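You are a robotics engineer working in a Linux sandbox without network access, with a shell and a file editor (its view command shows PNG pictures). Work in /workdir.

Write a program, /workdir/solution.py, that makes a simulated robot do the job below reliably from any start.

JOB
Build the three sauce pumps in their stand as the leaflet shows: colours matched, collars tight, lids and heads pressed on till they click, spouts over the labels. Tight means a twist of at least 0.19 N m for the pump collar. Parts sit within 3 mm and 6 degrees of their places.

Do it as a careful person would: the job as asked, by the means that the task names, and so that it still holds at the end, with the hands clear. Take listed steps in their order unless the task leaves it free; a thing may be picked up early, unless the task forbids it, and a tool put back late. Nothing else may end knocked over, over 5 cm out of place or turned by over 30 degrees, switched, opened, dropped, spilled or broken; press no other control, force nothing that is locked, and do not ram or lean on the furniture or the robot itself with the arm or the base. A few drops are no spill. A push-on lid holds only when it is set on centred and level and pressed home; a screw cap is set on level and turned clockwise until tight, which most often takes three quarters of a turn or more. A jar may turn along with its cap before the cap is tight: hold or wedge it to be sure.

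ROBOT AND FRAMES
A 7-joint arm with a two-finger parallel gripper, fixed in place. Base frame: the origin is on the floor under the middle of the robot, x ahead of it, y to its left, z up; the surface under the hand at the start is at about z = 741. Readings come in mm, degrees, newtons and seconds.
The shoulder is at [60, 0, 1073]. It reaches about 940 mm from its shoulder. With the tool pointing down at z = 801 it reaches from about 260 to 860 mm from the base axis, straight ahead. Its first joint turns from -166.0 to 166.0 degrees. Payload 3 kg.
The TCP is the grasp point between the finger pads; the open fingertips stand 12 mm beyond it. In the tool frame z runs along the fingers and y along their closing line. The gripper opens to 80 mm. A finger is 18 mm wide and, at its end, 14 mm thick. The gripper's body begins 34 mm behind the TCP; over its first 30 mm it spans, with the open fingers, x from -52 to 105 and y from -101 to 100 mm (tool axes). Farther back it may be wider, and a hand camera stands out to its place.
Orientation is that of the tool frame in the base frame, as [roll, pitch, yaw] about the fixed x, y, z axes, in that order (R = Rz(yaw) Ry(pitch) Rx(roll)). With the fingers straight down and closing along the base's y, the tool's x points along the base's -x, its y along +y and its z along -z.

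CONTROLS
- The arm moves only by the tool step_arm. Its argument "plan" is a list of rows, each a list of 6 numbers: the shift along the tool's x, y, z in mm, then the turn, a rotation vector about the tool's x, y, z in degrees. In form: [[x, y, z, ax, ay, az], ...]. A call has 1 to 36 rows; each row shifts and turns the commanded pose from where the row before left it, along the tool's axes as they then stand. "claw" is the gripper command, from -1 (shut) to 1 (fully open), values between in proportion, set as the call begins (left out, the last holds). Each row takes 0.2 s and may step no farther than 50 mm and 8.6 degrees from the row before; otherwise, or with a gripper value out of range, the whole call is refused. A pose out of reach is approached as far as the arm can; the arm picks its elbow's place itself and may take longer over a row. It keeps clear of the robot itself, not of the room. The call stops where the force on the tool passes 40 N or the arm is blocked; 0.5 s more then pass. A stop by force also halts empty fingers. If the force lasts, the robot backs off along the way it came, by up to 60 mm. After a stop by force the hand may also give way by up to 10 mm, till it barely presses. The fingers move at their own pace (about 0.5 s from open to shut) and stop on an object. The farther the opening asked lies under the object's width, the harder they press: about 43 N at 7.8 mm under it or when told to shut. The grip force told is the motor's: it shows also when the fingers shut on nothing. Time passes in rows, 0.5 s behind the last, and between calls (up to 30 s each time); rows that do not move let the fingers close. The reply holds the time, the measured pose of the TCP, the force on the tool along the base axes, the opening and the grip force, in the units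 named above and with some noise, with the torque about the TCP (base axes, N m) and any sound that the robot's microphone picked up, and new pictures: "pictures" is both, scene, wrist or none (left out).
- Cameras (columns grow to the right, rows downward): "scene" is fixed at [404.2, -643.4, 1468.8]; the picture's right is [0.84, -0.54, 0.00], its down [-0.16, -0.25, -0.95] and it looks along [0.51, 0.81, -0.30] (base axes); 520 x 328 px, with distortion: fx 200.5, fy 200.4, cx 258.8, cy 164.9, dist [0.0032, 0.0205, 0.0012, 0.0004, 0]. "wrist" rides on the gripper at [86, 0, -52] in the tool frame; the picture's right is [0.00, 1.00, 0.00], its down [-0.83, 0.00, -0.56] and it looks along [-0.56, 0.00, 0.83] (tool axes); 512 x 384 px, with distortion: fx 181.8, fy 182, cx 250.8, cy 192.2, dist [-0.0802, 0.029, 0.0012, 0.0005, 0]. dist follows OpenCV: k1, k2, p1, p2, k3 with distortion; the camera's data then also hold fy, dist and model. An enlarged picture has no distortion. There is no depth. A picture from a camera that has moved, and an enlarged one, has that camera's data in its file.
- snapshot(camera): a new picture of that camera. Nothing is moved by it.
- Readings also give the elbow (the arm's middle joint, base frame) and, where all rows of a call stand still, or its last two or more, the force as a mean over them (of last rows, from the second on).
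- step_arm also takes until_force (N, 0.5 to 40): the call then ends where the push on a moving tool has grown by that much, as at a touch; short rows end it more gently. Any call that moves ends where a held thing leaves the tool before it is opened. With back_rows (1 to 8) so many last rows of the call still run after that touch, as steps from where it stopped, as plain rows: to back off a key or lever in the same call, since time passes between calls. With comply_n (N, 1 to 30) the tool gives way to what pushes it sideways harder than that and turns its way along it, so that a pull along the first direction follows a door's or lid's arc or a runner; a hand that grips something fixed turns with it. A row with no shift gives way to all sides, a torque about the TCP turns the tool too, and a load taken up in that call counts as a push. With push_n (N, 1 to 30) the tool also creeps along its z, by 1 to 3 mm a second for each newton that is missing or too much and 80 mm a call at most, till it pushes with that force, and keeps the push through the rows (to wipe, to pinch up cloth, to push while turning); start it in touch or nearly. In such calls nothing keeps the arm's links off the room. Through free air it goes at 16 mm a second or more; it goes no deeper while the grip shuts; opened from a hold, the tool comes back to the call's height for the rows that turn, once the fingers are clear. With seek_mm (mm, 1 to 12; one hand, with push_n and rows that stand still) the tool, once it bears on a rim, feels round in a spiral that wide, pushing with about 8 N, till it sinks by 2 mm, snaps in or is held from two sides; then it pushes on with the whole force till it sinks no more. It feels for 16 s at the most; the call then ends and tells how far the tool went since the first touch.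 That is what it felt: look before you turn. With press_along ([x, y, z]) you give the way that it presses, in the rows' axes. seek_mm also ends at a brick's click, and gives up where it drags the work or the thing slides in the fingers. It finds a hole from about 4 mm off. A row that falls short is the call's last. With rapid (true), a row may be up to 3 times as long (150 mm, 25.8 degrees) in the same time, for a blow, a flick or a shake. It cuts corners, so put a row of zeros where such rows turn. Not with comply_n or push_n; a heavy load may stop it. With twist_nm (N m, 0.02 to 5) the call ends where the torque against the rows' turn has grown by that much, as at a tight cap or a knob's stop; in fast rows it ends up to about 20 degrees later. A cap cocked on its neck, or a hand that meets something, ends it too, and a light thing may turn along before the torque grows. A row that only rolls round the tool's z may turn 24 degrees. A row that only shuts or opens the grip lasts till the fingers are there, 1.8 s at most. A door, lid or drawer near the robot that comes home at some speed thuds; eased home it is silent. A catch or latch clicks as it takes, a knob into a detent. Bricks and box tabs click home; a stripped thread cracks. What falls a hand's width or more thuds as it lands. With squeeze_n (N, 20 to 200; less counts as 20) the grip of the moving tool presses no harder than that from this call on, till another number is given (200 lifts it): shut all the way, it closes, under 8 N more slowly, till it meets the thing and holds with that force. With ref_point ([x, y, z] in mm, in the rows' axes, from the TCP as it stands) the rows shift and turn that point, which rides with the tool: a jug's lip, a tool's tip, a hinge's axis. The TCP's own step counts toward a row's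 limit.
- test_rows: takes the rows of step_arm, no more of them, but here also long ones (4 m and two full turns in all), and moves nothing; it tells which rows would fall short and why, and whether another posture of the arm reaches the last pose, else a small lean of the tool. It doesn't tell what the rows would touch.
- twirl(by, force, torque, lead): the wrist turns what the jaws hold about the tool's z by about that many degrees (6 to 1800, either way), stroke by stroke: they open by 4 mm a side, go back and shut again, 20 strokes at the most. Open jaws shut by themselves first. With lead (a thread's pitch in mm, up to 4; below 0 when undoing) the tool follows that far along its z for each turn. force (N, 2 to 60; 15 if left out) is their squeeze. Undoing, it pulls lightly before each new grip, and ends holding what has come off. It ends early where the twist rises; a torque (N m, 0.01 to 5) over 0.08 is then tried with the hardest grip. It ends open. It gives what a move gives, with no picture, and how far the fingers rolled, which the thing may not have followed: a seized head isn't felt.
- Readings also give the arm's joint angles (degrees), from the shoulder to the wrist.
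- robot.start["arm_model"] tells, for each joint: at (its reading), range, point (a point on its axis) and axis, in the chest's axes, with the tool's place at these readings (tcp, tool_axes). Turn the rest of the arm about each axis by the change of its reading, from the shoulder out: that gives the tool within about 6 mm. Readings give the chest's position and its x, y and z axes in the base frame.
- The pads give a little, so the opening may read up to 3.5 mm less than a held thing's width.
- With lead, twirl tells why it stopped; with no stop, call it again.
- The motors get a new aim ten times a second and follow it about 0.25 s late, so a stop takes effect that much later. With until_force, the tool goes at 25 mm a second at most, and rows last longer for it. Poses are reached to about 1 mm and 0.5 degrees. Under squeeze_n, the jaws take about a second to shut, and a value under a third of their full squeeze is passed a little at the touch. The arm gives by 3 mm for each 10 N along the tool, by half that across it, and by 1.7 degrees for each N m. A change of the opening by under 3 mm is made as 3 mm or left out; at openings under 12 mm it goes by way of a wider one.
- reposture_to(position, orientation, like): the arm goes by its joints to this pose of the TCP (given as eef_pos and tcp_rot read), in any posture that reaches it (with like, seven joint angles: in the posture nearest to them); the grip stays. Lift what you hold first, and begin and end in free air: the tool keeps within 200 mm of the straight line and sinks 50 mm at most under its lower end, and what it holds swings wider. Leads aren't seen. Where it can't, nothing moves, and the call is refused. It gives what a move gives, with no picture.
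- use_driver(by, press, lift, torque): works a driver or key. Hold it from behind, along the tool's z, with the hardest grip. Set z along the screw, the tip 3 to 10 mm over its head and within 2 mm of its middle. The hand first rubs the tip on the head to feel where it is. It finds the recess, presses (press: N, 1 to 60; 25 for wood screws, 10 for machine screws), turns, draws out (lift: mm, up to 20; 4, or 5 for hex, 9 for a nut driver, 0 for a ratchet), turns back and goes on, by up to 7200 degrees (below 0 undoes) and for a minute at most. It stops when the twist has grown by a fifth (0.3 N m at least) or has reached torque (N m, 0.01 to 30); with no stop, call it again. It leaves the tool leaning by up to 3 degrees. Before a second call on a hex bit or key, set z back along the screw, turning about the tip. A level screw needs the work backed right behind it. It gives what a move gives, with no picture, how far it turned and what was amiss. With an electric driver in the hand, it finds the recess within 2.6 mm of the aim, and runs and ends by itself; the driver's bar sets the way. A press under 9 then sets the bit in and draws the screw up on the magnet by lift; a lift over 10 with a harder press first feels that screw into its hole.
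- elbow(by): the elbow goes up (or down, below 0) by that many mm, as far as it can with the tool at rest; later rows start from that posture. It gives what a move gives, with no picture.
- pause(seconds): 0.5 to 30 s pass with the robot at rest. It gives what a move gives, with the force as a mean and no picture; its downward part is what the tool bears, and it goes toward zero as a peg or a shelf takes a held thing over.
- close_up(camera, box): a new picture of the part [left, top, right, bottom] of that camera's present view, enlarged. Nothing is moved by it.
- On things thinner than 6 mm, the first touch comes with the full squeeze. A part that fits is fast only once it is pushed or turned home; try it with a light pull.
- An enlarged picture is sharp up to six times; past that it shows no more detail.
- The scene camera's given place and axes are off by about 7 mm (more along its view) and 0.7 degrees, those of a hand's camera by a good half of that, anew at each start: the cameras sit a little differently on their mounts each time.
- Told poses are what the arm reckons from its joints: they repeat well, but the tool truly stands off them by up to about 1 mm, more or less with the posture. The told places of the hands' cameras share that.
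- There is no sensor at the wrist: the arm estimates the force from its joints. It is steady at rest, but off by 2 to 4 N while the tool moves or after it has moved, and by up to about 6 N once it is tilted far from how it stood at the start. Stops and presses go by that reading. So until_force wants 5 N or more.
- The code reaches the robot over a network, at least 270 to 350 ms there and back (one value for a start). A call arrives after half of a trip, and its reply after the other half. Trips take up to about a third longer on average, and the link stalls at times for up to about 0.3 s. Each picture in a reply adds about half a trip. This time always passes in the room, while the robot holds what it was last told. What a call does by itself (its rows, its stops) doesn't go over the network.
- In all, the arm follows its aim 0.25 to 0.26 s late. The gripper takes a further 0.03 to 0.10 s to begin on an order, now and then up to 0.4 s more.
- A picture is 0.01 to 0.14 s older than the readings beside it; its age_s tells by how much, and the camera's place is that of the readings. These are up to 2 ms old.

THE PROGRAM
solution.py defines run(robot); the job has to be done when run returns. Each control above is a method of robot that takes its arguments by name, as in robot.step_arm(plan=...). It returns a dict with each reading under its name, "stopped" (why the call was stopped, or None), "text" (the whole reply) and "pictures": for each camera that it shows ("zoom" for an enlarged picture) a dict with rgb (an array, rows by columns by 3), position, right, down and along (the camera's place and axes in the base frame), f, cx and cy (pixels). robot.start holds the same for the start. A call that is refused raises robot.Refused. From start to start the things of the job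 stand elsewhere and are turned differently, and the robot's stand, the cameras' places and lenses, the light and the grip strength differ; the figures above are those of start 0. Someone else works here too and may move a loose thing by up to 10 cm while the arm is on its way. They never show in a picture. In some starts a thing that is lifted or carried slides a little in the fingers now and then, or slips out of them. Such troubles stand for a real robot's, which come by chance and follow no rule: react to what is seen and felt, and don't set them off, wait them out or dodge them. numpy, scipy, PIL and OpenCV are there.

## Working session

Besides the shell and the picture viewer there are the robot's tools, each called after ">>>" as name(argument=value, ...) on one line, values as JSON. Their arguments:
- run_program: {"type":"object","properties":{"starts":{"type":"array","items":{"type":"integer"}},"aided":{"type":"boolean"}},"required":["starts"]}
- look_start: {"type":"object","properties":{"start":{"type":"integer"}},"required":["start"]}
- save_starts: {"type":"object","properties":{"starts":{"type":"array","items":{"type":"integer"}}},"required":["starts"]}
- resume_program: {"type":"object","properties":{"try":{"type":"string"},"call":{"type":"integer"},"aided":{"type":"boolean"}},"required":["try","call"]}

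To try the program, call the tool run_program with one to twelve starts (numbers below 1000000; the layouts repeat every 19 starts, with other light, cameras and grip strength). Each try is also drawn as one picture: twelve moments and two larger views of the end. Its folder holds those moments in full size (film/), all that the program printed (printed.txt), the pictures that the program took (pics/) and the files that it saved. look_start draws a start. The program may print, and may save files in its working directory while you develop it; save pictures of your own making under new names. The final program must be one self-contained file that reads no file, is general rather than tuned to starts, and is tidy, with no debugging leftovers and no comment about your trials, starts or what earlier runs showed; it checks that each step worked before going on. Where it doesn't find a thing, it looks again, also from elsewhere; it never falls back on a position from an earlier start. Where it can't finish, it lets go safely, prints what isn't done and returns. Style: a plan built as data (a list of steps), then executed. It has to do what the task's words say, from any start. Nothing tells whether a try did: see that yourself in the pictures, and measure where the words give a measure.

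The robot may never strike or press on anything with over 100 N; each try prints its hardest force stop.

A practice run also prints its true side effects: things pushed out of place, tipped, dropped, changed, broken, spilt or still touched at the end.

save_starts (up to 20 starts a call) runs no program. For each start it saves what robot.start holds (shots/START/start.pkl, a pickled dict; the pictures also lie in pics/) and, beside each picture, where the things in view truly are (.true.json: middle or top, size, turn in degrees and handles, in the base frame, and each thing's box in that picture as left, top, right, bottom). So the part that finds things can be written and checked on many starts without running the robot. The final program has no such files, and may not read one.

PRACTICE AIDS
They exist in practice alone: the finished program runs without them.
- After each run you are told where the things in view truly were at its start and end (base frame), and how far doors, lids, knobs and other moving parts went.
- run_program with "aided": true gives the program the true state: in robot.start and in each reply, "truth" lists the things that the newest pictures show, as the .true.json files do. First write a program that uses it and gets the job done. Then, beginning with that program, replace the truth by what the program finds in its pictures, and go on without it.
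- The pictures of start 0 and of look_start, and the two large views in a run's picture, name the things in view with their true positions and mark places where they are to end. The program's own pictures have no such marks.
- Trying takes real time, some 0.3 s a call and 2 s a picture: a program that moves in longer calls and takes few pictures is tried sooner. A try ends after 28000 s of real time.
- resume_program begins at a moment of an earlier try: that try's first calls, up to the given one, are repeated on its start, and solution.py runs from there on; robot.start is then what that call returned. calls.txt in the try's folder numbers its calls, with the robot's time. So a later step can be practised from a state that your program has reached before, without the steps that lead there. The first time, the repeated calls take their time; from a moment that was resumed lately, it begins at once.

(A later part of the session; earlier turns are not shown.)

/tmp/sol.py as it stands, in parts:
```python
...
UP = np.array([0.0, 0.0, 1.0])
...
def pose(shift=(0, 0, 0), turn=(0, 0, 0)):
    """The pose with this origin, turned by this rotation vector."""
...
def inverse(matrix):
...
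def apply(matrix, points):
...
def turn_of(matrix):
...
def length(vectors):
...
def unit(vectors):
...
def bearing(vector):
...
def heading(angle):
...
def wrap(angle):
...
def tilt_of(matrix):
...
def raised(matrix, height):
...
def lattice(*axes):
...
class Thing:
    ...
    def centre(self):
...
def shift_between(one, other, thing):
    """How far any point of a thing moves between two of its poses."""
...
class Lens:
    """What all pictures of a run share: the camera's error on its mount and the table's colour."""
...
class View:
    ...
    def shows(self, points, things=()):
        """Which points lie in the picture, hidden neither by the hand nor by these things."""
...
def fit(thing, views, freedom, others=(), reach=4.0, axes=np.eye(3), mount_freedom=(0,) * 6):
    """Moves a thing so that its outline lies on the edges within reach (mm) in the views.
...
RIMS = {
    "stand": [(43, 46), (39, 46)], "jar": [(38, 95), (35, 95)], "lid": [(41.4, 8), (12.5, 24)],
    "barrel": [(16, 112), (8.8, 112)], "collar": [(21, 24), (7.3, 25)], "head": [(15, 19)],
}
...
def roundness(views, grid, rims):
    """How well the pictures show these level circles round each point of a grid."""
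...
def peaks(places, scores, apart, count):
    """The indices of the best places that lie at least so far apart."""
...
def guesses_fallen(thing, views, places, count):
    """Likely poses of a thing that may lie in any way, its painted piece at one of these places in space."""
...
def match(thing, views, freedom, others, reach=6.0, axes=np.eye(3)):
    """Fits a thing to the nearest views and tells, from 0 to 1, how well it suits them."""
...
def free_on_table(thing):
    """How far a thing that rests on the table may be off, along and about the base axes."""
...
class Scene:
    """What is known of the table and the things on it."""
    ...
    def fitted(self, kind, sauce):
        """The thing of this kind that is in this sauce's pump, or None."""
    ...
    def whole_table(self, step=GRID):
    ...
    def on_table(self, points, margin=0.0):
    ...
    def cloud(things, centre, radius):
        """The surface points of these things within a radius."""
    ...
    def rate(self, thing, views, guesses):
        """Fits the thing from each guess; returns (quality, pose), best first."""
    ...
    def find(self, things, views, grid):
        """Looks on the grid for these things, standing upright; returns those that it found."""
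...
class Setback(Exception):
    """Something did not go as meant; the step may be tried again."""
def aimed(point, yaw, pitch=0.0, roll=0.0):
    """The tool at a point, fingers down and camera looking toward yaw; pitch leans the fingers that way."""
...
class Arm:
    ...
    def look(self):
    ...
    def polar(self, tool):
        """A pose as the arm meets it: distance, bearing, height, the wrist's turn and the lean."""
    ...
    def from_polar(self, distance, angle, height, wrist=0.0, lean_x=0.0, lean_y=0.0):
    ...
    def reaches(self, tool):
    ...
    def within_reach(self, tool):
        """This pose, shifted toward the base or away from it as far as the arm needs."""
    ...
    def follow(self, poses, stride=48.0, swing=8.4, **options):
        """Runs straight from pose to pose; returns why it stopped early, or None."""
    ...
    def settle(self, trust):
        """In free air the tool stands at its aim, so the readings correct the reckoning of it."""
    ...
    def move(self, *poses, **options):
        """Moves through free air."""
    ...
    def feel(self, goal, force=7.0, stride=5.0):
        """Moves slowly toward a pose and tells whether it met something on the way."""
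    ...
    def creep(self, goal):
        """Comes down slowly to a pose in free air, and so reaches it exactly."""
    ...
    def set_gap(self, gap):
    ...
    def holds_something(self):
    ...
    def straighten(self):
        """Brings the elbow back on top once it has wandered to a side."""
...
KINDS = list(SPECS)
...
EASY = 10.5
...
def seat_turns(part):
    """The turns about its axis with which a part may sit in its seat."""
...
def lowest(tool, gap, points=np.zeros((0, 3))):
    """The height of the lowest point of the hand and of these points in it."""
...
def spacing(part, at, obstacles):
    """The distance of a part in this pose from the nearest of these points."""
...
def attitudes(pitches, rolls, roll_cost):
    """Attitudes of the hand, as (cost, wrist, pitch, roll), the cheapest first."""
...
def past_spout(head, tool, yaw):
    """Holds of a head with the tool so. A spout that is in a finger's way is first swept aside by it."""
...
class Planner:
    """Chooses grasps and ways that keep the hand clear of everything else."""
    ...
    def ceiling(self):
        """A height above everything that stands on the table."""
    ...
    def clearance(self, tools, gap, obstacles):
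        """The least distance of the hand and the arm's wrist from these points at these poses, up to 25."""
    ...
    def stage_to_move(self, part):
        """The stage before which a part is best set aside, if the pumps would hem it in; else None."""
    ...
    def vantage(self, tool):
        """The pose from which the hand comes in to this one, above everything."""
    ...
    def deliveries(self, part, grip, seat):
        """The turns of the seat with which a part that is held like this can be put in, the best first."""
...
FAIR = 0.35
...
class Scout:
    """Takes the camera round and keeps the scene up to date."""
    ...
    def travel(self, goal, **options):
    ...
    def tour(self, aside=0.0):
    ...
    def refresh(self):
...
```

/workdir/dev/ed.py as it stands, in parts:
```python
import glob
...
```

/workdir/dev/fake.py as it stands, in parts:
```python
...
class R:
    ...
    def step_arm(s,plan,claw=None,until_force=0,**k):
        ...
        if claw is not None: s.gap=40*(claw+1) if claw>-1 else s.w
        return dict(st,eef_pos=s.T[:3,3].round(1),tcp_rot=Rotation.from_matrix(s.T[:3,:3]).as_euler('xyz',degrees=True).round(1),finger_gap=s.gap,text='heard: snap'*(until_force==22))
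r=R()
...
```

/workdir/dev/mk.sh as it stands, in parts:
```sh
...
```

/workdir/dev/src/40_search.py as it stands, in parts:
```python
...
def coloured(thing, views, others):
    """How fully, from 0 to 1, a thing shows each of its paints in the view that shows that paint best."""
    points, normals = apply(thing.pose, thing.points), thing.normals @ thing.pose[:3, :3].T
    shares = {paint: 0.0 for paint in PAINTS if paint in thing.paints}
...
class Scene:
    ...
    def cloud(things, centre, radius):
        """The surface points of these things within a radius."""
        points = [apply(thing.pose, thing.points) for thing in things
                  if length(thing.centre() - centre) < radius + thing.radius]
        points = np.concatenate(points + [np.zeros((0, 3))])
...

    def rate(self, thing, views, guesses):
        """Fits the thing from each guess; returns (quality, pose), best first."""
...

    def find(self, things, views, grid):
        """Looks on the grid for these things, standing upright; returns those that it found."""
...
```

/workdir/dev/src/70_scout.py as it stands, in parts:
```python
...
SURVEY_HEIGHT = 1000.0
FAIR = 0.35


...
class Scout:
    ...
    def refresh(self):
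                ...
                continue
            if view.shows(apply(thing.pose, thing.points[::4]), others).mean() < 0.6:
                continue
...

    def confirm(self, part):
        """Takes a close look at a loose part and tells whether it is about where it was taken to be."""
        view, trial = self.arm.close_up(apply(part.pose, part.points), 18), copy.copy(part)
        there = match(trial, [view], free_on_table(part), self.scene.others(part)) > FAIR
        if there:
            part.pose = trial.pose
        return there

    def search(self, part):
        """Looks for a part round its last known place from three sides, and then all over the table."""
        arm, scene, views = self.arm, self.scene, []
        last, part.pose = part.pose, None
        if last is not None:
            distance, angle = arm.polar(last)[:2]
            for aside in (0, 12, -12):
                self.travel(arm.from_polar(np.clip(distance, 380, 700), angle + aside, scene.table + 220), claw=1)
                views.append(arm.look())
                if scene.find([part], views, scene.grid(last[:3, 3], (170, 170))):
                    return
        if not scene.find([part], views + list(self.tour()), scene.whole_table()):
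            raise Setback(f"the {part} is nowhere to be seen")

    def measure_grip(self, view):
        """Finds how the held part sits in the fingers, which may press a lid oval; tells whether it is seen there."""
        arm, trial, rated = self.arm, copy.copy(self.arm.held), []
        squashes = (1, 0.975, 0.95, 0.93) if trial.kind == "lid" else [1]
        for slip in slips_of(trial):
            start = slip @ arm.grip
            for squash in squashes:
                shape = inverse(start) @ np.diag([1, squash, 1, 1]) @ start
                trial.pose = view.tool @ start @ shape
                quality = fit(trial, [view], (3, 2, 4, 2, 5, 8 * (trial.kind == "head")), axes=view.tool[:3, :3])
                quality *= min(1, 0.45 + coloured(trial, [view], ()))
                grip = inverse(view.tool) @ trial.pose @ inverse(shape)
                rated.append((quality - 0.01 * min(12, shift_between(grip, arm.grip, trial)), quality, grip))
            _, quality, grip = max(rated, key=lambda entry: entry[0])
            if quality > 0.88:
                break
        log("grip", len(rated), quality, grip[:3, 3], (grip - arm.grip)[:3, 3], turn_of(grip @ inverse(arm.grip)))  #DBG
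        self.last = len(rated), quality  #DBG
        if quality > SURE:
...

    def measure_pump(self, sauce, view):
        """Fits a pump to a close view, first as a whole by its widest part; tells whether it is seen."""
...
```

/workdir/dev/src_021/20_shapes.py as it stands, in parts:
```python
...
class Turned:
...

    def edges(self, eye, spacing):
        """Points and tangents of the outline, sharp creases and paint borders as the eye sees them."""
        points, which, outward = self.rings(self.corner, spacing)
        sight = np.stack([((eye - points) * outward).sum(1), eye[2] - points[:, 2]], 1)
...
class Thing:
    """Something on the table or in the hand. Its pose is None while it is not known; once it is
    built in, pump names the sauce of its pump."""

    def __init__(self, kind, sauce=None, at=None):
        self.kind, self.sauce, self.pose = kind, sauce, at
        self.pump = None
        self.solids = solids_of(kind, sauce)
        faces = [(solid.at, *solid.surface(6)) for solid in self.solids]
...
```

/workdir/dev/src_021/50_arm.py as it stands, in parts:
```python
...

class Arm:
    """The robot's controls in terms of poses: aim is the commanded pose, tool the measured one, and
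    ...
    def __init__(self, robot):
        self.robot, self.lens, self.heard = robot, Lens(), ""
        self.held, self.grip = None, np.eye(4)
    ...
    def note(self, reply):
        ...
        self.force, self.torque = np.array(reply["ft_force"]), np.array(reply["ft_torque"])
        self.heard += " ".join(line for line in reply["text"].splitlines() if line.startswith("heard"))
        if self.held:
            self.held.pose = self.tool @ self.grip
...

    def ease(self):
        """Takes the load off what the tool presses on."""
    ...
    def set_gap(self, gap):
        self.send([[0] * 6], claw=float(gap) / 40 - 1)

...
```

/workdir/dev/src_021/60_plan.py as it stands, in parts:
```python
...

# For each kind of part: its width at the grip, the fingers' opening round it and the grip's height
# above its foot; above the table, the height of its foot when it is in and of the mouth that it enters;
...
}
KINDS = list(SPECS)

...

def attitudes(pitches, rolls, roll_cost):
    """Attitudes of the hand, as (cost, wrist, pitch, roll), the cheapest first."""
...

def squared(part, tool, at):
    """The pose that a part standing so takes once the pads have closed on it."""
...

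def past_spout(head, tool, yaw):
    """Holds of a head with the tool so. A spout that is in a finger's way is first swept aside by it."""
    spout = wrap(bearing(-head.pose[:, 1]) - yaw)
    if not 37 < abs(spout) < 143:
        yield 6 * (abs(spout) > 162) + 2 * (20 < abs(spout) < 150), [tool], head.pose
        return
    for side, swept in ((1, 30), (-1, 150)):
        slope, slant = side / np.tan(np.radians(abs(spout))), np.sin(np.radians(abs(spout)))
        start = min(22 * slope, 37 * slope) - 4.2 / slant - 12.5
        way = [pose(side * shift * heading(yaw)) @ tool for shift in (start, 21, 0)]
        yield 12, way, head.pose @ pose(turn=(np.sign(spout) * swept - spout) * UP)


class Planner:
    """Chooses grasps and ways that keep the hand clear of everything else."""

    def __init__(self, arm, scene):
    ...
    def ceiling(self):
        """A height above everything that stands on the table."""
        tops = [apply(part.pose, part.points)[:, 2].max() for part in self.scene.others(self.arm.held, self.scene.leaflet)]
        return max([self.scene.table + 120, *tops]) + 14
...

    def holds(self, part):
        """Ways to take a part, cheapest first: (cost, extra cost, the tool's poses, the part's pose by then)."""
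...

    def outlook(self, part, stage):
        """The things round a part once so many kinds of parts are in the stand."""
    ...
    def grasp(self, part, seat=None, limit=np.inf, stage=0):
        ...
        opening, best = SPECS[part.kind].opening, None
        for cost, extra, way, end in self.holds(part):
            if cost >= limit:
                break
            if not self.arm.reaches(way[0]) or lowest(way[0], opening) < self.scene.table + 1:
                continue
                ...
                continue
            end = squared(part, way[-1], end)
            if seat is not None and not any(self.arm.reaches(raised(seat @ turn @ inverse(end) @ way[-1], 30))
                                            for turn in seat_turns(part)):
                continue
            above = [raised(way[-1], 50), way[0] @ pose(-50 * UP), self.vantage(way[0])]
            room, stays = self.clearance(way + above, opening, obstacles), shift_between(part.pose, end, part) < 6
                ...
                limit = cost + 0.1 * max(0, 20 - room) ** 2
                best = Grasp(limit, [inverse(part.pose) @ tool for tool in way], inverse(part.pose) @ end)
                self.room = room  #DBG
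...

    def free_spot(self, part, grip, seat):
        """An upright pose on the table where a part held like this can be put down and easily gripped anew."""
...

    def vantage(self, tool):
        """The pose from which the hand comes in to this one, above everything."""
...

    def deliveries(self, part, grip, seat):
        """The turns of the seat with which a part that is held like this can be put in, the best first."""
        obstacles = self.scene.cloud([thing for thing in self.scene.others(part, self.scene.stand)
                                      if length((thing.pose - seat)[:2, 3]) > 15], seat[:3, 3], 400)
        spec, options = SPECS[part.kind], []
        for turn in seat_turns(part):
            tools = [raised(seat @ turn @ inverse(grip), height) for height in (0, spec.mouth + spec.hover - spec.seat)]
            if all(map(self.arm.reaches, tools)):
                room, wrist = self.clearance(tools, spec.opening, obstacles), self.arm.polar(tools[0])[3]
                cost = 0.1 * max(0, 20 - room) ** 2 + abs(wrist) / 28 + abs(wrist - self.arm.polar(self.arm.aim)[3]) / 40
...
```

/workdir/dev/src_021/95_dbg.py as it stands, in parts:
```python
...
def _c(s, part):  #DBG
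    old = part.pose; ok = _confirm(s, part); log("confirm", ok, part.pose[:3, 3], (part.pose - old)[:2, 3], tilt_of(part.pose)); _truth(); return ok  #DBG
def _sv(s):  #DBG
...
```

```bash
cd /workdir/dev && python3 - <<'E'
from ed import *
sub('''    """Something on the table or in the hand. Its pose is None while it is not known; once it is
    built in, pump names the sauce of its pump."""''','''    """Something on the table or in the hand. Its pose is None while it is not known, and last is then
    where it was lost; once it is built in, pump names the sauce of its pump."""''')
sub('''        self.pump = None
        self.solids''','''        self.last, self.pump = None, None
        self.solids''')
sub('''    def edges(self, eye, spacing):
        points, tangents = [], []
''','''    def shell(self):
        return apply(self.pose, self.points)

    def fallen(self):
        return tilt_of(self.pose) > 15

    def lose(self):
        self.last, self.pose = self.centre(), None

    def edges(self, eye, spacing):
        points, tangents = [], []
''')
# ---- planner
between('''def attitudes(''','''def squared''','''def steep(tool):
    """Whether the hand points down steeply enough to work."""
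    return tilt_of(tool) > 131


''')
between('''    def holds(self, part)''','''    def outlook''','''    def attitudes(self, part):
        """Attitudes of the hand that close it across a part's axis, as (cost, yaw, pitch, roll), cheapest first."""
        away, axis = bearing(part.centre() - self.arm.shoulder), part.pose[:3, 2]
        wrist, pitch, roll = lattice(range(-100, 191, 10), range(-48, 49, 6), range(-42, 43, 6)).T
        yaw = away + wrist + part.fallen() * ((bearing(axis) - away + 5) % 10 - 5)
        local = Rotation.from_euler("ZYX", np.c_[yaw, -pitch, roll], degrees=True).apply(axis, inverse=True)
        skew, slant = np.abs(np.degrees([np.arcsin(local[:, 1].clip(-1, 1)), np.arctan2(local[:, 0], local[:, 2])]))
        lean = np.abs(pitch) + np.abs(roll)
        cost = np.abs(wrist) / 40 + lean + 5 * (lean > 0) + 3 * np.maximum(0, slant - 132)
        if part.kind == "jar":
            usable = (skew < 7) & (slant < 49) if part.fallen() else slant < 4
        else:
            usable, cost = (skew < 12.5) & (part.fallen() | (slant < 43)), cost + 0.7 * skew
        return sorted(np.c_[cost, yaw, pitch, roll][usable].tolist())

    def holds(self, part):
        """Ways to take a part, cheapest first: (cost, extra cost, the tool's poses, the part's pose by then)."""
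        spec, axis, back = SPECS[part.kind], part.pose[:3, 2], inverse(part.pose)
        tips = lattice([-9, 9], [-spec.opening / 2 - 14, spec.opening / 2 + 14], [12])
        for cost, yaw, pitch, roll in self.attitudes(part):
            tool = aimed(apply(part.pose, spec.grip * UP), yaw, pitch, roll)
            if part.kind == "jar":
                across = unit(np.cross(axis, np.cross(tool[:3, 1], axis)))
                for side in (side for side in (-1, 1) if side * tool[:3, 1] @ axis < 0.07):
                    yield cost, 0, [pose(36 * side * across + 7 * part.fallen() * axis) @ tool], part.pose
                continue
            floor = {"lid": 11.5, "barrel": 99}.get(part.kind, 2)
            tool = pose(axis * max(0, floor - apply(back @ tool, tips)[:, 2].min())) @ tool
            tool = raised(tool, max(0, self.scene.table + 1.5 - apply(tool, tips)[:, 2].min()))
            for hold in past_spout(part, tool, yaw) if part.kind == "head" else [(0, [tool], part.pose)]:
                yield cost, *hold

''')
between('''def past_spout''','''class Planner''','''def past_spout(head, tool, yaw):
    """Holds of a head with the tool so. A spout that is in a finger's way is first swept aside by it,
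    the finger high enough not to get under it."""
    spout = wrap(bearing(-head.pose[:, 1]) - yaw)
    if not 37 < abs(spout) < 143:
        yield 6 * (abs(spout) > 162) + 2 * (20 < abs(spout) < 150), [tool], head.pose
        return
    for side, swept in () if head.fallen() else ((1, 30), (-1, 150)):
        slope, slant = side / np.tan(np.radians(abs(spout))), np.sin(np.radians(abs(spout)))
        start = min(22 * slope, 37 * slope) - 4.2 / slant - 12.5
        lean = side * tool[:3, 2] @ heading(yaw)
        way = [pose(side * shift * heading(yaw) + 6 * (lean > 0.35) * UP) @ tool for shift in (start - 8 * abs(lean), 21)]
        yield 12 + 30 * max(0, lean), way + [tool], head.pose @ pose(turn=(np.sign(spout) * swept - spout) * UP)


''')
sub('''            if seat is not None and not any(self.arm.reaches(raised(seat @ turn @ inverse(end) @ way[-1], 30))
                                            for turn in seat_turns(part)):
                continue
''','''            offset = inverse(end) @ way[-1]
            if seat is not None and not (steep(offset) and any(self.arm.reaches(raised(seat @ turn @ offset, 30))
                                                               for turn in seat_turns(part))):
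                continue
''')
sub('''lowest(way[0], opening) < self.scene.table + 1:''','''lowest(way[-1], opening) < self.scene.table + 0.5:''')
between('''    def free_spot''','''    def vantage''','''    def spots(self, part, grip):
        """Poses in which a part held like this can be let go on the table, each with the pose that it then takes:
        upright ones first, then those on its side."""
        scene, hinge = self.scene, unit(grip[1, :3] * [1, 1, 0])
        places = scene.whole_table(25).reshape(-1, 3)
        distance = length((places - self.arm.shoulder)[:, :2])
        places = places[scene.on_table(places, 60) & (distance > 380) & (distance < 740)]
        room = cKDTree(scene.cloud(scene.others(part), scene.stand.centre(), 2000)[:, :2]).query(places[:, :2])[0]
        scores = (room > 50) * (np.minimum(room, 130) - 0.03 * length(places - scene.stand.centre()))
        for tilt, place in itertools.product((0, 90, -90, 106, -106), places[peaks(places, scores, 50, 20)]):
            obstacles = scene.cloud(scene.others(part), place, 360)
            held, rest = (resting(part, angle * hinge) for angle in (tilt, np.clip(tilt, -90, 90)))
            frames = [pose(place, angle * UP) for angle in range(0, 360, 20)]
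            for frame in sorted(frames, key=lambda frame: abs(self.arm.polar(frame @ held @ inverse(grip))[3])):
                tools = [raised(frame @ held @ inverse(grip), height) for height in (0, 60, 120)]
                if (steep(tools[0]) and lowest(tools[0], 60) > scene.table and all(map(self.arm.reaches, tools))
                        and spacing(part, frame @ rest, obstacles) > 15
                        and self.clearance(tools, SPECS[part.kind].opening, obstacles) > 12):
                    yield frame @ held, frame @ rest

    def free_spot(self, part, grip, seat):
        """The first of the spots from which the part can be put in with ease, else the very first."""
        held, first = part.pose, None
        for spot in itertools.islice(self.spots(part, grip), 150):
            first, part.pose = first or spot, spot[1]
            limit = EASY + 50 * part.fallen()
            easy = self.grasp(part, seat, limit) and self.grasp(part, seat, limit, len(KINDS))
            part.pose = held
            if easy:
                return spot
        if not first:
            raise Setback(f"there is no room to put the {part} down")
        return first

''')
sub('''def squared(''','''def resting(part, turn):
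    """The pose of a part that is turned so and touches the table, its middle over the origin."""
    points = apply(pose(turn=turn), part.points)
    return pose((*-points.mean(0)[:2], -points[:, 2].min()), turn)


def squared(''')
sub('''self.scene.others(part, self.scene.stand)
                                      if length((thing.pose - seat)[:2, 3]) > 15], seat[:3, 3], 400)''','''self.scene.others(part)
                                      if not thing.pump or length((thing.pose - seat)[:2, 3]) > 15], seat[:3, 3], 400)''')
sub('''            if all(map(self.arm.reaches, tools)):
                room, wrist''','''            if steep(tools[0]) and all(map(self.arm.reaches, tools)):
                room, wrist''')
between('''# For each kind of part: its width''','''KINDS = list''','''# For each kind of part: its width at the grip, the fingers' opening round it and the grip's height above
# its foot; the height of its foot above the table when it is held over the pump for a look, when it comes
# to the narrowest passage and when it is in; how far above its seat it may stop; what it goes onto.
Spec = namedtuple("Spec", "width opening grip hover narrows seat slack onto")
SPECS = {
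    "jar": Spec(4, 28, 82, 72, 47, 6, 4, "stand"),
    "lid": Spec(31, 48, 23.5, 129, 101, 95, 3.7, "jar"),
    "barrel": Spec(31, 48, 111, 138, 67, 16, 12, "lid"),
    "plunger": Spec(12, 28, 75, 147, 129, 72, 6, "barrel"),
    "collar": Spec(41, 56, 21, 201, 134, 108, 10, "plunger"),
    "head": Spec(29, 44, 15, 192, 165.5, 155, 9, "plunger"),
}
''')
sub('''for height in (0, spec.mouth + spec.hover - spec.seat)]''','''for height in (0, spec.hover - spec.seat)]''')
sub('''[apply(part.pose, part.points)[:, 2].max() for part in''','''[part.shell()[:, 2].max() for part in''')
sub('''        points = [apply(thing.pose, thing.points) for thing in things
                  if length(thing.centre() - centre) < radius + thing.radius]''','''        points = [thing.shell() for thing in things if length(thing.centre() - centre) < radius + thing.radius]''')
sub('''points, normals = apply(thing.pose, thing.points), thing''','''points, normals = thing.shell(), thing''')
# ---- scene
between('''    def rate(self, thing''','''    def find(self''','''    def rate(self, thing, views, guesses, freedom=None):
        """Fits the thing from each guess; returns (quality, pose), best first."""
        trial, others, rated = copy.copy(thing), self.others(thing), []
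        reach = 16 if thing.kind == "rack" else 9 if freedom else 6
        for trial.pose in guesses:
            rated.append((match(trial, views, freedom or free_on_table(trial), others, reach), trial.pose))
        return sorted(rated, key=lambda entry: -entry[0])

    def space_over(self, thing, grid):
        """Points in free space over a grid, near enough to the table or to another thing for this one to rest there."""
        floor = grid[self.on_table(grid, -30)]
        places = (floor[:, None] + np.outer(np.arange(7, 190, 5), UP)).reshape(-1, 3)
        room = cKDTree(self.cloud(self.others(thing), self.stand.centre(), 2000)).query(places, distance_upper_bound=45)[0]
        return places[(room > 7) & (np.minimum(room, places[:, 2] - self.table) < 45)]

''')
# ---- scout
between('''    def confirm(self, part)''','''    def measure_grip''','''    def confirm(self, part):
        """Takes a close look at a loose part and tells whether it is about where it was taken to be; else it is lost."""
        view, trial = self.arm.close_up(part.shell(), 18), copy.copy(part)
        if match(trial, [view], free_on_table(part), self.scene.others(part)) > FAIR:
            part.pose = trial.pose
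        else:
            part.lose()
        return part.pose is not None

    def verify(self, part, views, guesses, freedom=None):
        """Takes a close look at the best of these guesses; gives their qualities and poses."""
        trial, verdicts = copy.copy(part), []
        for quality, trial.pose in self.scene.rate(part, views, guesses, freedom):
            known = any(length((trial.pose - other)[:3, 2:].T * [[40], [1]]).max() < 6 for _, other in verdicts)
            if quality > 0.25 and len(verdicts) < 4 and not known:
                close, others = self.arm.close_up(trial.shell(), 18), self.scene.others(part)
                fit(trial, [close, *views[-3:]], freedom or free_on_table(trial), others)
                verdicts.append((match(trial, [close], (1, 1, 0, 0, 0, 0), others, 1), trial.pose))
                log("verify", quality, verdicts[-1][0], trial.centre(), tilt_of(trial.pose))  #DBG
                if verdicts[-1][0] > CERTAIN:
                    break
        return verdicts

    def search_near(self, part, place):
        """Looks for a part round a place from three sides: upright on the table, and then lying anywhere in any way."""
        arm, scene, views, verdicts = self.arm, self.scene, [], [(0, None)]
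        distance, angle = arm.polar(pose(place))[:2]
        distance, grid = np.clip(distance, 420, 690), scene.grid(place, (190, 190))
        for nearer, aside in ((0, 0), (60, 11), (60, -11)):
            self.travel(arm.from_polar(distance - nearer, angle + aside, scene.table + 230), claw=1)
            views.append(arm.look())
            rims = roundness(views, grid, RIMS.get(part.kind, ()))
            verdicts += self.verify(part, views, scene.guesses(part, views, grid, rims, 8))
            if max(quality for quality, _ in verdicts) > CERTAIN:
                break
        else:
            spec = SPECS[part.kind]
            guesses = [raised(self.planner.seat(part.kind, sauce), height)
                       for sauce in SAUCES for height in (0, spec.narrows - spec.seat)]
            guesses += guesses_fallen(part, views, scene.space_over(part, scene.grid(place, (240, 240), 5)), 6)
            verdicts += self.verify(part, views, guesses, (6, 6, 6, 12, 12, 12))
        quality, best = max(verdicts, key=lambda entry: entry[0])
        part.pose = best if quality > 0.55 else None
        return part.pose is not None

    def search(self, part):
        """Looks for a lost part round its last known place, and then all over the table."""
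        scene = self.scene
        if part.last is not None and self.search_near(part, part.last):
            return
        views, grid = list(self.tour()), scene.whole_table()
        guesses = scene.guesses(part, views, grid, roundness(views, grid, RIMS.get(part.kind, ())), 8)
        fallen = guesses_fallen(part, views, scene.space_over(part, scene.whole_table(7)), 10)
        rated = scene.rate(part, views, guesses) + scene.rate(part, views, fallen, (6, 6, 6, 12, 12, 12))
        places = np.reshape([apply(at, part.middle) for _, at in rated], (-1, 3))
        likely = peaks(places, np.array([quality for quality, _ in rated]) - 0.15, 120, 3)
        if not any(self.search_near(part, place) for place in places[likely]):
            raise Setback(f"the {part} is nowhere to be seen")

''')
sub('''FAIR = 0.35
''','''FAIR, CERTAIN = 0.35, 0.8
''')
sub('''view.shows(apply(thing.pose, thing.points[::4]), others)''','''view.shows(thing.shell()[::4], others)''')
E
cat > src/80_build.py <<'E'
# ---------------------------------------------------------------- building

# Shifts, along and across the camera's view, that are tried where a part stops short of its seat.
NUDGES = [(0, 0), (1, 0), (-1, 0), (0, 1), (0, -1), (2, 0), (-2, 0), (1.3, 1.3), (1.3, -1.3), (-1.3, -1.3),
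          (-1.3, 1.3), (3, 0), (-3, 0)]
THREAD_PITCH = 3.0
TIGHT = 0.27  # N m; the 0.19 asked for, and a margin for the noise of the readings


class Builder:
    """The actions of which the plan is made."""

    def __init__(self, robot):
        self.arm, self.scene = Arm(robot), Scene()
        self.planner = Planner(self.arm, self.scene)
        self.scout = Scout(self.arm, self.scene, self.planner)

    def approach(self, part, seat):
        """Brings the open hand close over a part, following it if it has been moved; gives the grasp."""
        arm, scout, planner = self.arm, self.scout, self.planner
        for _ in range(5):
            if part.pose is None:
                scout.search(part)
            planned, grasp = part.pose, planner.grasp(part, seat, 50 + 30 * part.fallen()) or planner.grasp(part)
            if not grasp:
                part.lose()
                raise Setback(f"there is no room to grip the {part}")
            log("grasp", grasp.cost, planner.room, len(grasp.way), self.arm.polar(planned @ grasp.way[0]))  #DBG
            scout.travel(planner.vantage(planned @ grasp.way[0]), claw=1)
            if scout.refresh() or not scout.confirm(part) or shift_between(planned, part.pose, part) > 6:
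                continue
            near = grasp.way[0] @ pose(-38 * UP)
            if grasp.cost < EASY:
                arm.move(part.pose @ near, stride=25)
            elif arm.feel(part.pose @ near):
                raise Setback(f"something is in the way to the {part}")
            if scout.confirm(part):
                arm.move(part.pose @ near, claw=claw_for(SPECS[part.kind].opening))
                return grasp
            arm.move(planner.vantage(planned @ grasp.way[0]), stride=25)
        raise Setback(f"the {part} doesn't stay in place")

    def sweep_spout(self, head, swept, through, tool):
        """Sweeps a head's spout aside with a finger and centres the hand on the head, which shifts by that."""
        arm = self.arm
        if arm.feel(through):
            raise Setback("the spout can't be swept aside")
        along, head.pose = unit((through - tool)[:3, 3] * [1, 1, 0]), swept
        arm.move(pose(6 * along) @ tool, stride=5)
        guesses = [pose(shift * along) @ swept @ pose(turn=spin * UP) for shift in (0, 6, 12) for spin in (-8, 0, 8)]
        quality, head.pose = self.scene.rate(head, [arm.close_up(head.shell(), 30)], guesses)[0]
        log("swept", quality, (head.pose - swept)[:3, 3], turn_of(inverse(swept) @ head.pose))  #DBG
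        if quality < FAIR:
            head.lose()
            raise Setback(f"the {head} has tipped")
        arm.feel(pose((head.pose - swept)[:3, 3]) @ tool)

    def pick(self, part, seat=None):
        """Takes a part up; with a seat, if possible so that it can be put in there."""
        arm, spec = self.arm, SPECS[part.kind]
        grasp = self.approach(part, seat)
        way = [part.pose @ offset for offset in grasp.way]
        if arm.feel(way[0], stride=4):
            short = (arm.aim - way[0])[2, 3]
            log("touch at pick", short)  #DBG
            if short > 3:
                raise Setback(f"a finger met something at the {part}")
            way = [raised(tool, max(short, 0) + 1.5) for tool in way]
            arm.move(way[0])
        if len(way) > 1:
            self.sweep_spout(part, part.pose @ grasp.swept, *way[1:])
        arm.set_gap(0)
        log("closed", arm.gap, arm.force)  #DBG
        if not arm.holds_something() or abs(arm.gap - spec.width) > 4.5:
            arm.set_gap(spec.opening)
            arm.move(arm.aim @ pose(-38 * UP), stride=10)
            raise Setback(f"the fingers missed the {part}")
        arm.held, arm.grip = part, inverse(arm.tool) @ squared(part, arm.tool, part.pose)
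        arm.move(raised(arm.aim, 32), stride=10)
        if not self.scout.measure_grip(arm.close_up(part.shell(), 25)):
            self.set_down(40)
            part.lose()
            raise Setback(f"the {part} sits oddly in the hand")

    def release(self):
        """Eases off, opens the fingers and draws them clear."""
        arm, part = self.arm, self.arm.held
        arm.ease()
        arm.held = None
        arm.set_gap(SPECS[part.kind].opening)
        arm.move(arm.aim @ pose(-45 * UP), stride=15)

    def set_down(self, depth):
        """Lowers the held part till it touches, by that much at the most, and lets it go."""
        self.arm.feel(raised(self.arm.aim, -depth), stride=2.5)
        self.release()

    def set_aside(self, part, sauce):
        """Moves a part to a free spot where it can be gripped well."""
        arm = self.arm
        if not arm.held:
            self.pick(part)
        spot, rest = self.planner.free_spot(part, arm.grip, self.planner.seat(part.kind, sauce))
        log("spot", spot[:3, 3], tilt_of(spot), arm.polar(spot @ inverse(arm.grip)))  #DBG
        self.scout.travel(raised(spot, 30) @ inverse(arm.grip))
        if self.scout.measure_grip(arm.close_up(part.shell(), 25)):
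            arm.move(raised(spot, 30) @ inverse(arm.grip))
        self.set_down(40)
        part.pose = rest
        if not self.scout.confirm(part):
            self.scout.search(part)

    def axis_at(self, kind, sauce, height):
        """An upright pose, turned as the stand is, on the axis of this pump's part at its top."""
        target = raised(self.planner.seat("jar", sauce), height - SPECS["jar"].seat)
        if kind != "stand":
            base = self.scene.fitted(kind, sauce)
            target[:2, 3] = apply(base.pose, 2 * base.middle * UP)[:2]
        return target

    def line_up(self, part, sauce):
        """Holds the part over its pump and measures both; gives the tool's offset from the part's goal,
        or None where it can't be put in as it is held."""
        arm, spec, seat = self.arm, SPECS[part.kind], self.planner.seat(part.kind, sauce)
        turns = self.planner.deliveries(part, arm.grip, seat)
        if not turns:
            return None
        self.scout.travel(self.axis_at(spec.onto, sauce, spec.hover) @ turns[0] @ inverse(arm.grip))
        for _ in range(3):
            mouth = lattice([-42, 42], [-42, 42], [min(spec.hover - 25, 105)])
            view = arm.close_up(np.vstack([part.shell(), apply(self.axis_at(spec.onto, sauce, 0), mouth)]))
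            if not self.scout.measure_grip(view):
                return None
            if not self.scout.measure_pump(sauce, view):
                raise Setback(f"the {spec.onto} is not where it was")
            snap("hover", view)  #DBG
            hover = self.axis_at(spec.onto, sauce, spec.hover) @ turns[0]
            if shift_between(hover, part.pose, part) < 3:
                break
            if not self.planner.deliveries(part, arm.grip, seat, turns[:1]):
                return None
            arm.move(hover @ inverse(arm.grip))
        return turns[0] @ inverse(arm.grip)

    def lower(self, goal, slack):
        """Lowers the held part till the tool is at the goal or stops within slack above it; where it
        stops sooner, feels round for the opening."""
        arm = self.arm
        along = heading(bearing(-goal[:, 0]))
        for ahead, aside in NUDGES:
            shifted = pose(ahead * along + aside * np.cross(UP, along)) @ goal
            if length((arm.aim - shifted)[:2, 3]) > 0.1:
                arm.feel(raised(shifted, (arm.aim - shifted)[2, 3]))
            touched = arm.feel(shifted, stride=3)
            log("lower", ahead, aside, touched, (arm.tool - shifted)[:3, 3], arm.force)  #DBG
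            if (arm.tool - goal)[2, 3] < slack:
                return
            arm.move(raised(arm.aim, max(0, (arm.tool - arm.aim)[2, 3]) + 3))
        raise Setback(f"the {arm.held} doesn't go in")

    def press(self, goal):
        """Presses the held part on till it clicks."""
        arm = self.arm
        for force in (22, 30, 35):
            if not arm.clicked:
                arm.ease()
                arm.feel(raised(goal, -26), force, 1.5)
                log("press", force, (arm.tool - goal)[:3, 3], arm.force, arm.clicked)  #DBG
        if not arm.clicked:
            raise Setback(f"the {arm.held} doesn't click")

    def install(self, part, sauce):
        """Puts a part into its pump."""
        arm, spec = self.arm, SPECS[part.kind]
        if not arm.held:
            self.pick(part, self.planner.seat(part.kind, sauce))
        offset = self.line_up(part, sauce)
        if offset is None:
            self.set_aside(part, sauce)
            raise Setback(f"the {part} needs a new grip")
        arm.clicked = False
        arm.creep(self.axis_at(spec.onto, sauce, spec.narrows + 3) @ offset)
        if part.kind == "collar":
            self.lower(self.axis_at("plunger", sauce, spec.narrows - 4) @ offset, 2)
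        goal = self.axis_at("barrel" if part.kind == "collar" else spec.onto, sauce, spec.seat) @ offset
        self.lower(raised(goal, -5), spec.slack + 5)
        if part.kind in ("lid", "head"):
            self.press(goal)
        self.release()
        part.pose = raised(goal @ inverse(offset), 6 * (part.kind == "collar"))
        if not self.scout.seated(part, sauce) and not arm.clicked:
            raise Setback(f"the {part} doesn't sit right")
        part.pump = sauce

    def turn(self, part, height, push, angles):
        """Grips a built-in part at this height, bears down on it and turns it clockwise by these angles;
        gives the twist (N m) after each of them."""
        arm, twists = self.arm, []
        if arm.feel(aimed(apply(part.pose, height * UP), bearing(-arm.aim[:, 0]))):
            raise Setback(f"a finger met something at the {part}")
        arm.set_gap(0)
        try:
            arm.bear_down(push)
            if getattr(self, "wedge", 0): arm.follow([pose(self.wedge * self.scene.stand.pose[:3, 0]) @ arm.aim], stride=2)  #DBG
            log("pushed", arm.gap, arm.tool[2, 3] - self.scene.table, arm.force)  #DBG
            for angle in angles:
                lead = THREAD_PITCH * angle / 360 * (part.kind == "collar")
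                stopped = arm.follow([arm.aim @ pose(lead * UP, angle * UP)], swing=23.5, twist_nm=0.5)
                twists.append(arm.torque[2])
                if stopped:
                    break
            log("turned", stopped, arm.tool[2, 3] - self.scene.table, arm.force, np.array(twists), np.mean(twists[-8:]))  #DBG
        finally:
            arm.ease()
            arm.set_gap(SPECS[part.kind].opening)
        arm.move(raised(arm.aim, 25), stride=15)
        return twists

    def hover_over(self, part, sauce, yaw):
        """Brings the open hand over a built-in part and measures its pump from there."""
        arm, tool = self.arm, aimed(apply(part.pose, 55 * UP), yaw)
        if length((arm.aim - tool)[:2, 3]) < 6 and tilt_of(arm.aim) > 178:
            arm.roll(arm.polar(arm.aim)[3] - arm.polar(tool)[3])
            arm.straighten()
        else:
            self.scout.travel(tool, claw=claw_for(SPECS[part.kind].opening))
        if not self.scout.measure_pump(sauce, arm.close_up(np.vstack([part.shell(), self.scene.fitted("lid", sauce).shell()]))):
            raise Setback(f"the {sauce} pump is not where it was")

    def tighten(self, collar, sauce):
        """Runs a collar down, then twists it tight while bearing down hard, so that the stand holds the jar back."""
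        away, lid, strokes = bearing(collar.centre() - self.arm.shoulder), self.scene.fitted("lid", sauce), 0
        for _ in range(4):
            self.hover_over(collar, sauce, away + 185)
            left = (collar.pose - lid.pose)[2, 3] - (SPECS["collar"].seat - SPECS["lid"].seat)
            strokes = int(np.clip(np.ceil((left + 0.3) / THREAD_PITCH * 4), 1, 4))
            self.turn(collar, 27, 12, [92] * min(strokes, 3))
            if strokes < 4:
                break
        for push in (27, 30, 32):
            self.hover_over(collar, sauce, away + 20)
            self.wedge = 3.5 * (push > 27)  #DBG
            tight = np.mean(self.turn(collar, 27, push, [8] * 12)[-8:]) > TIGHT
            self.wedge = 0; tight &= push > 27  #DBG
            if tight:
                return
        raise Setback("the collar doesn't get tight")

    def aim_spout(self, head, sauce):
        """Turns a head, where needed, till its spout is over the label."""
        wanted = bearing(self.scene.stand.pose[:, 1])
        for _ in range(3):
            if abs(wrap(bearing(head.pose[:, 1]) - wanted)) < 3:
                return
            self.hover_over(head, sauce, bearing(head.pose[:, 1]))
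            self.turn(head, SPECS["head"].grip, 0, [wrap(bearing(head.pose[:, 1]) - wanted)])
            head.pose = pose(head.pose[:3, 3], (wanted - 90) * UP)
            self.hover_over(head, sauce, wanted)
        raise Setback("the spout doesn't stay over its label")

    def recover(self):
        """After a setback, draws the hand up and clear."""
        arm = self.arm
        arm.ease()
        arm.aim = arm.tool
        load = apply(arm.grip, arm.held.points) if arm.held else np.zeros((0, 3))
        clear = raised(arm.aim, max(5, self.planner.ceiling() - lowest(arm.tool, arm.gap, load)))
        arm.follow([raised(arm.aim, 5), arm.within_reach(clear)], stride=12)
        arm.settle(1.0)
        if arm.held and not arm.holds_something():
            arm.held.lose()
            arm.held = None


# ---------------------------------------------------------------- the plan

Step = namedtuple("Step", "action part sauce")
ACTIONS = {"collar": ["install", "tighten"], "head": ["install", "aim_spout"]}
TRIES = 6


def make_plan(planner):
    """The leaflet's steps in its order, each for all three pumps; a part that the pumps would hem in is moved first."""
    parts, plan = planner.scene.parts, []
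    early = [(planner.stage_to_move(part), part) for part in parts]
    for stage, kind in enumerate(KINDS):
        plan += [Step("set_aside", part, part.sauce or SAUCES[1]) for when, part in early if when == stage]
        batch = sorted((part for part in parts if part.kind == kind), key=planner.gain_by_waiting)
        for part, sauce in zip(batch, SAUCES):
            plan += [Step(action, part, part.sauce or sauce) for action in ACTIONS.get(kind, ["install"])]
    return plan


def attempt(builder, action, *arguments):
    """Runs an action, again after each setback; tells whether it worked."""
    for _ in range(TRIES):
        try:
            action(*arguments)
            return True
        except (Setback, builder.arm.robot.Refused) as setback:
            print(f"Setback: {setback}")
            builder.recover()
    return False


def run(robot):
    builder = Builder(robot)
    if not attempt(builder, builder.scout.survey):
        print("Not done: no pump is built, as the stand wasn't found.")
        return
    undone = []
    for step in make_plan(builder.planner):
        log("STEP", *step)  #DBG
        blocked = builder.arm.held or any(step.sauce == earlier.sauce for earlier in undone)
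        done = not blocked and attempt(builder, getattr(builder, step.action), step.part, step.sauce)
        if builder.arm.held is step.part:
            attempt(builder, builder.set_aside, step.part, step.sauce)
        if not done and step.action != "set_aside":
            undone.append(step)
    builder.recover()
    for step in undone:
        print(f"Not done: {step.action} of the {step.sauce} {step.part.kind}")
    if not undone:
        print("The three pumps are built.")
E
python3 - <<'E'
from ed import *
sub('''self.robot, self.lens, self.heard = robot, Lens(), ""''','''self.robot, self.lens, self.clicked = robot, Lens(), False''')
sub('''        self.heard += " ".join(line for line in reply["text"].splitlines() if line.startswith("heard"))
''','''        heard = " ".join(line for line in reply["text"].splitlines() if line.startswith("heard"))
        self.clicked |= "snap" in heard or "click" in heard
''')
sub('''claw=float(gap) / 40 - 1)''','''claw=claw_for(gap))''')
sub('''class Arm:''','''def claw_for(gap):
    return float(gap) / 40 - 1


class Arm:''')
sub('''    def ease(self):''','''    def bear_down(self, force):
        """Presses down on what the fingers hold with about this force, and keeps pressing."""
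        for _ in range(3 * bool(force)):
            self.follow([raised(self.aim, (self.force[2] - force) / 2.4)], stride=3)

    def ease(self):''')
sub('''    def deliveries(self, part, grip, seat):''','''    def deliveries(self, part, grip, seat, turns=None):''')
sub('''        for turn in seat_turns(part):
            tools =''','''        for turn in turns or seat_turns(part):
            tools =''')
sub('''        for cost, extra, way, end in self.holds(part):''','''        for cost, extra, way, swept in self.holds(part):''')
sub('''end = squared(part, way[-1], end)''','''end = squared(part, way[-1], swept)''')
sub('''inverse(part.pose) @ end)''','''inverse(part.pose) @ swept)''')
sub('''    def measure_pump(''','''    def seated(self, part, sauce):
        """Takes a close look at a part that was put into its pump and tells whether it sits level and low enough."""
        points = part.shell()
        view = self.arm.close_up(points[points[:, 2] > points[:, 2].max() - 50], 25)
        freedom = (3, 3, 1, 0, 0, 5) if part.kind == "head" else (3, 3, 4, 2, 2, 0)
        quality = fit(part, [view], freedom, self.scene.others(part))
        height = (part.pose - self.planner.seat(part.kind, sauce))[2, 3]
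        log("seat", quality, height, tilt_of(part.pose), bearing((inverse(self.scene.stand.pose) @ part.pose)[:, 0]))  #DBG
        snap("seat", view)  #DBG
        return quality > FAIR and height < (9 if part.kind == "collar" else 2.5) and tilt_of(part.pose) < 5

    def measure_pump(''')
sub('''log("confirm", ok, part.pose[:3, 3], (part.pose - old)[:2, 3], tilt_of(part.pose))''','''log("confirm", ok, *((part.pose[:3, 3], (part.pose - old)[:2, 3], tilt_of(part.pose)) if ok else ()))''')
E
cd .. && sh dev/mk.sh && sed -i "s/text='heard: snap'/ft_torque=[0,0,.4],ft_force=[0,0,20],text='heard: snap'/" dev/fake.py && for n in 10 15 7; do ( time python3 dev/fake.py $n ) 2>&1 | grep -v -E "^$|user|sys"; grep grasp /tmp/log.txt | awk '{printf "%s ",$3}'; echo; grep grasp runs/021_start$n/log.txt | awk '{printf "%s ",$3}'; echo; done
```

```text
1764 solution.py
Setback: the tomato lid sits oddly in the hand
Setback: the tomato lid sits oddly in the hand
Setback: the tomato lid sits oddly in the hand
Setback: the tomato lid sits oddly in the hand
Setback: the mustard head sits oddly in the hand
Setback: the mustard head sits oddly in the hand
Setback: the mustard head sits oddly in the hand
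Setback: there is no room to grip the mustard head
Setback: there is no room to grip the mustard head
Setback: there is no room to grip the mustard head
Setback: the tomato head sits oddly in the hand
Setback: the tomato head sits oddly in the hand
Not done: install of the mustard head
Not done: aim_spout of the mustard head
2891 767
real	0m15.052s
37.00 0.00 12.25 0.00 5.13 0.00 3.03 7.62 0.00 0.00 0.18 0.04 0.06 11.18 16.05 15.59 10.50 1.52 0.76 20.24 13.50 0.00 4.96 0.25 25.63 0.50 
37.00 0.00 12.25 0.00 0.00 0.00 0.00 0.00 0.00 10.84 17.08 15.28 10.50 1.50 0.75 0.75 0.75 20.11 5.77 0.25 
Setback: the tomato lid sits oddly in the hand
Setback: the tomato lid sits oddly in the hand
Setback: the tomato lid sits oddly in the hand
Setback: the tomato lid sits oddly in the hand
Setback: there is no room to grip the tomato lid
Setback: there is no room to grip the tomato lid
Setback: the mustard head sits oddly in the hand
Setback: the mustard head sits oddly in the hand
Setback: there is no room to grip the mustard head
Setback: there is no room to grip the mustard head
Setback: there is no room to grip the mustard head
Setback: there is no room to grip the mustard head
Setback: the barbecue head needs a new grip
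Setback: the barbecue head needs a new grip
Setback: the barbecue head needs a new grip
Setback: the barbecue head needs a new grip
Setback: the barbecue head needs a new grip
Setback: the barbecue head needs a new grip
Not done: install of the tomato lid
Not done: install of the tomato barrel
Not done: install of the tomato plunger
Not done: install of the tomato collar
Not done: tighten of the tomato collar
Not done: install of the tomato head
Not done: aim_spout of the tomato head
Not done: install of the mustard head
Not done: aim_spout of the mustard head
Not done: install of the barbecue head
Not done: aim_spout of the barbecue head
2492 641
real	0m20.764s
0.50 36.75 1.15 55.48 0.50 0.00 0.00 1.00 4.11 11.00 0.39 0.37 0.31 0.44 0.00 9.99 2.60 0.25 0.50 0.75 0.25 0.00 0.75 0.00 
0.50 36.75 0.90 56.72 0.50 4.15 11.00 0.00 0.00 0.00 0.00 0.25 0.00 0.00 10.00 0.00 1.50 2.60 0.50 
Setback: the tomato lid sits oddly in the hand
Setback: the tomato lid sits oddly in the hand
Setback: the tomato lid sits oddly in the hand
Setback: the tomato lid sits oddly in the hand
Setback: there is no room to grip the tomato lid
Setback: there is no room to grip the tomato lid
Not done: install of the tomato lid
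Not done: install of the tomato barrel
Not done: install of the tomato plunger
Not done: install of the tomato collar
Not done: tighten of the tomato collar
Not done: install of the tomato head
Not done: aim_spout of the tomato head
1760 507
real	0m15.131s
0.00 0.00 0.00 6.54 0.00 2.63 9.93 17.00 0.00 5.06 0.01 0.08 0.26 0.00 0.00 37.71 1.00 
0.00 0.00 0.00 6.30 17.00 0.00 0.00 5.10 0.00 0.00 0.00 0.00 14.25 0.00 0.00 37.39 0.75 1.00 
```

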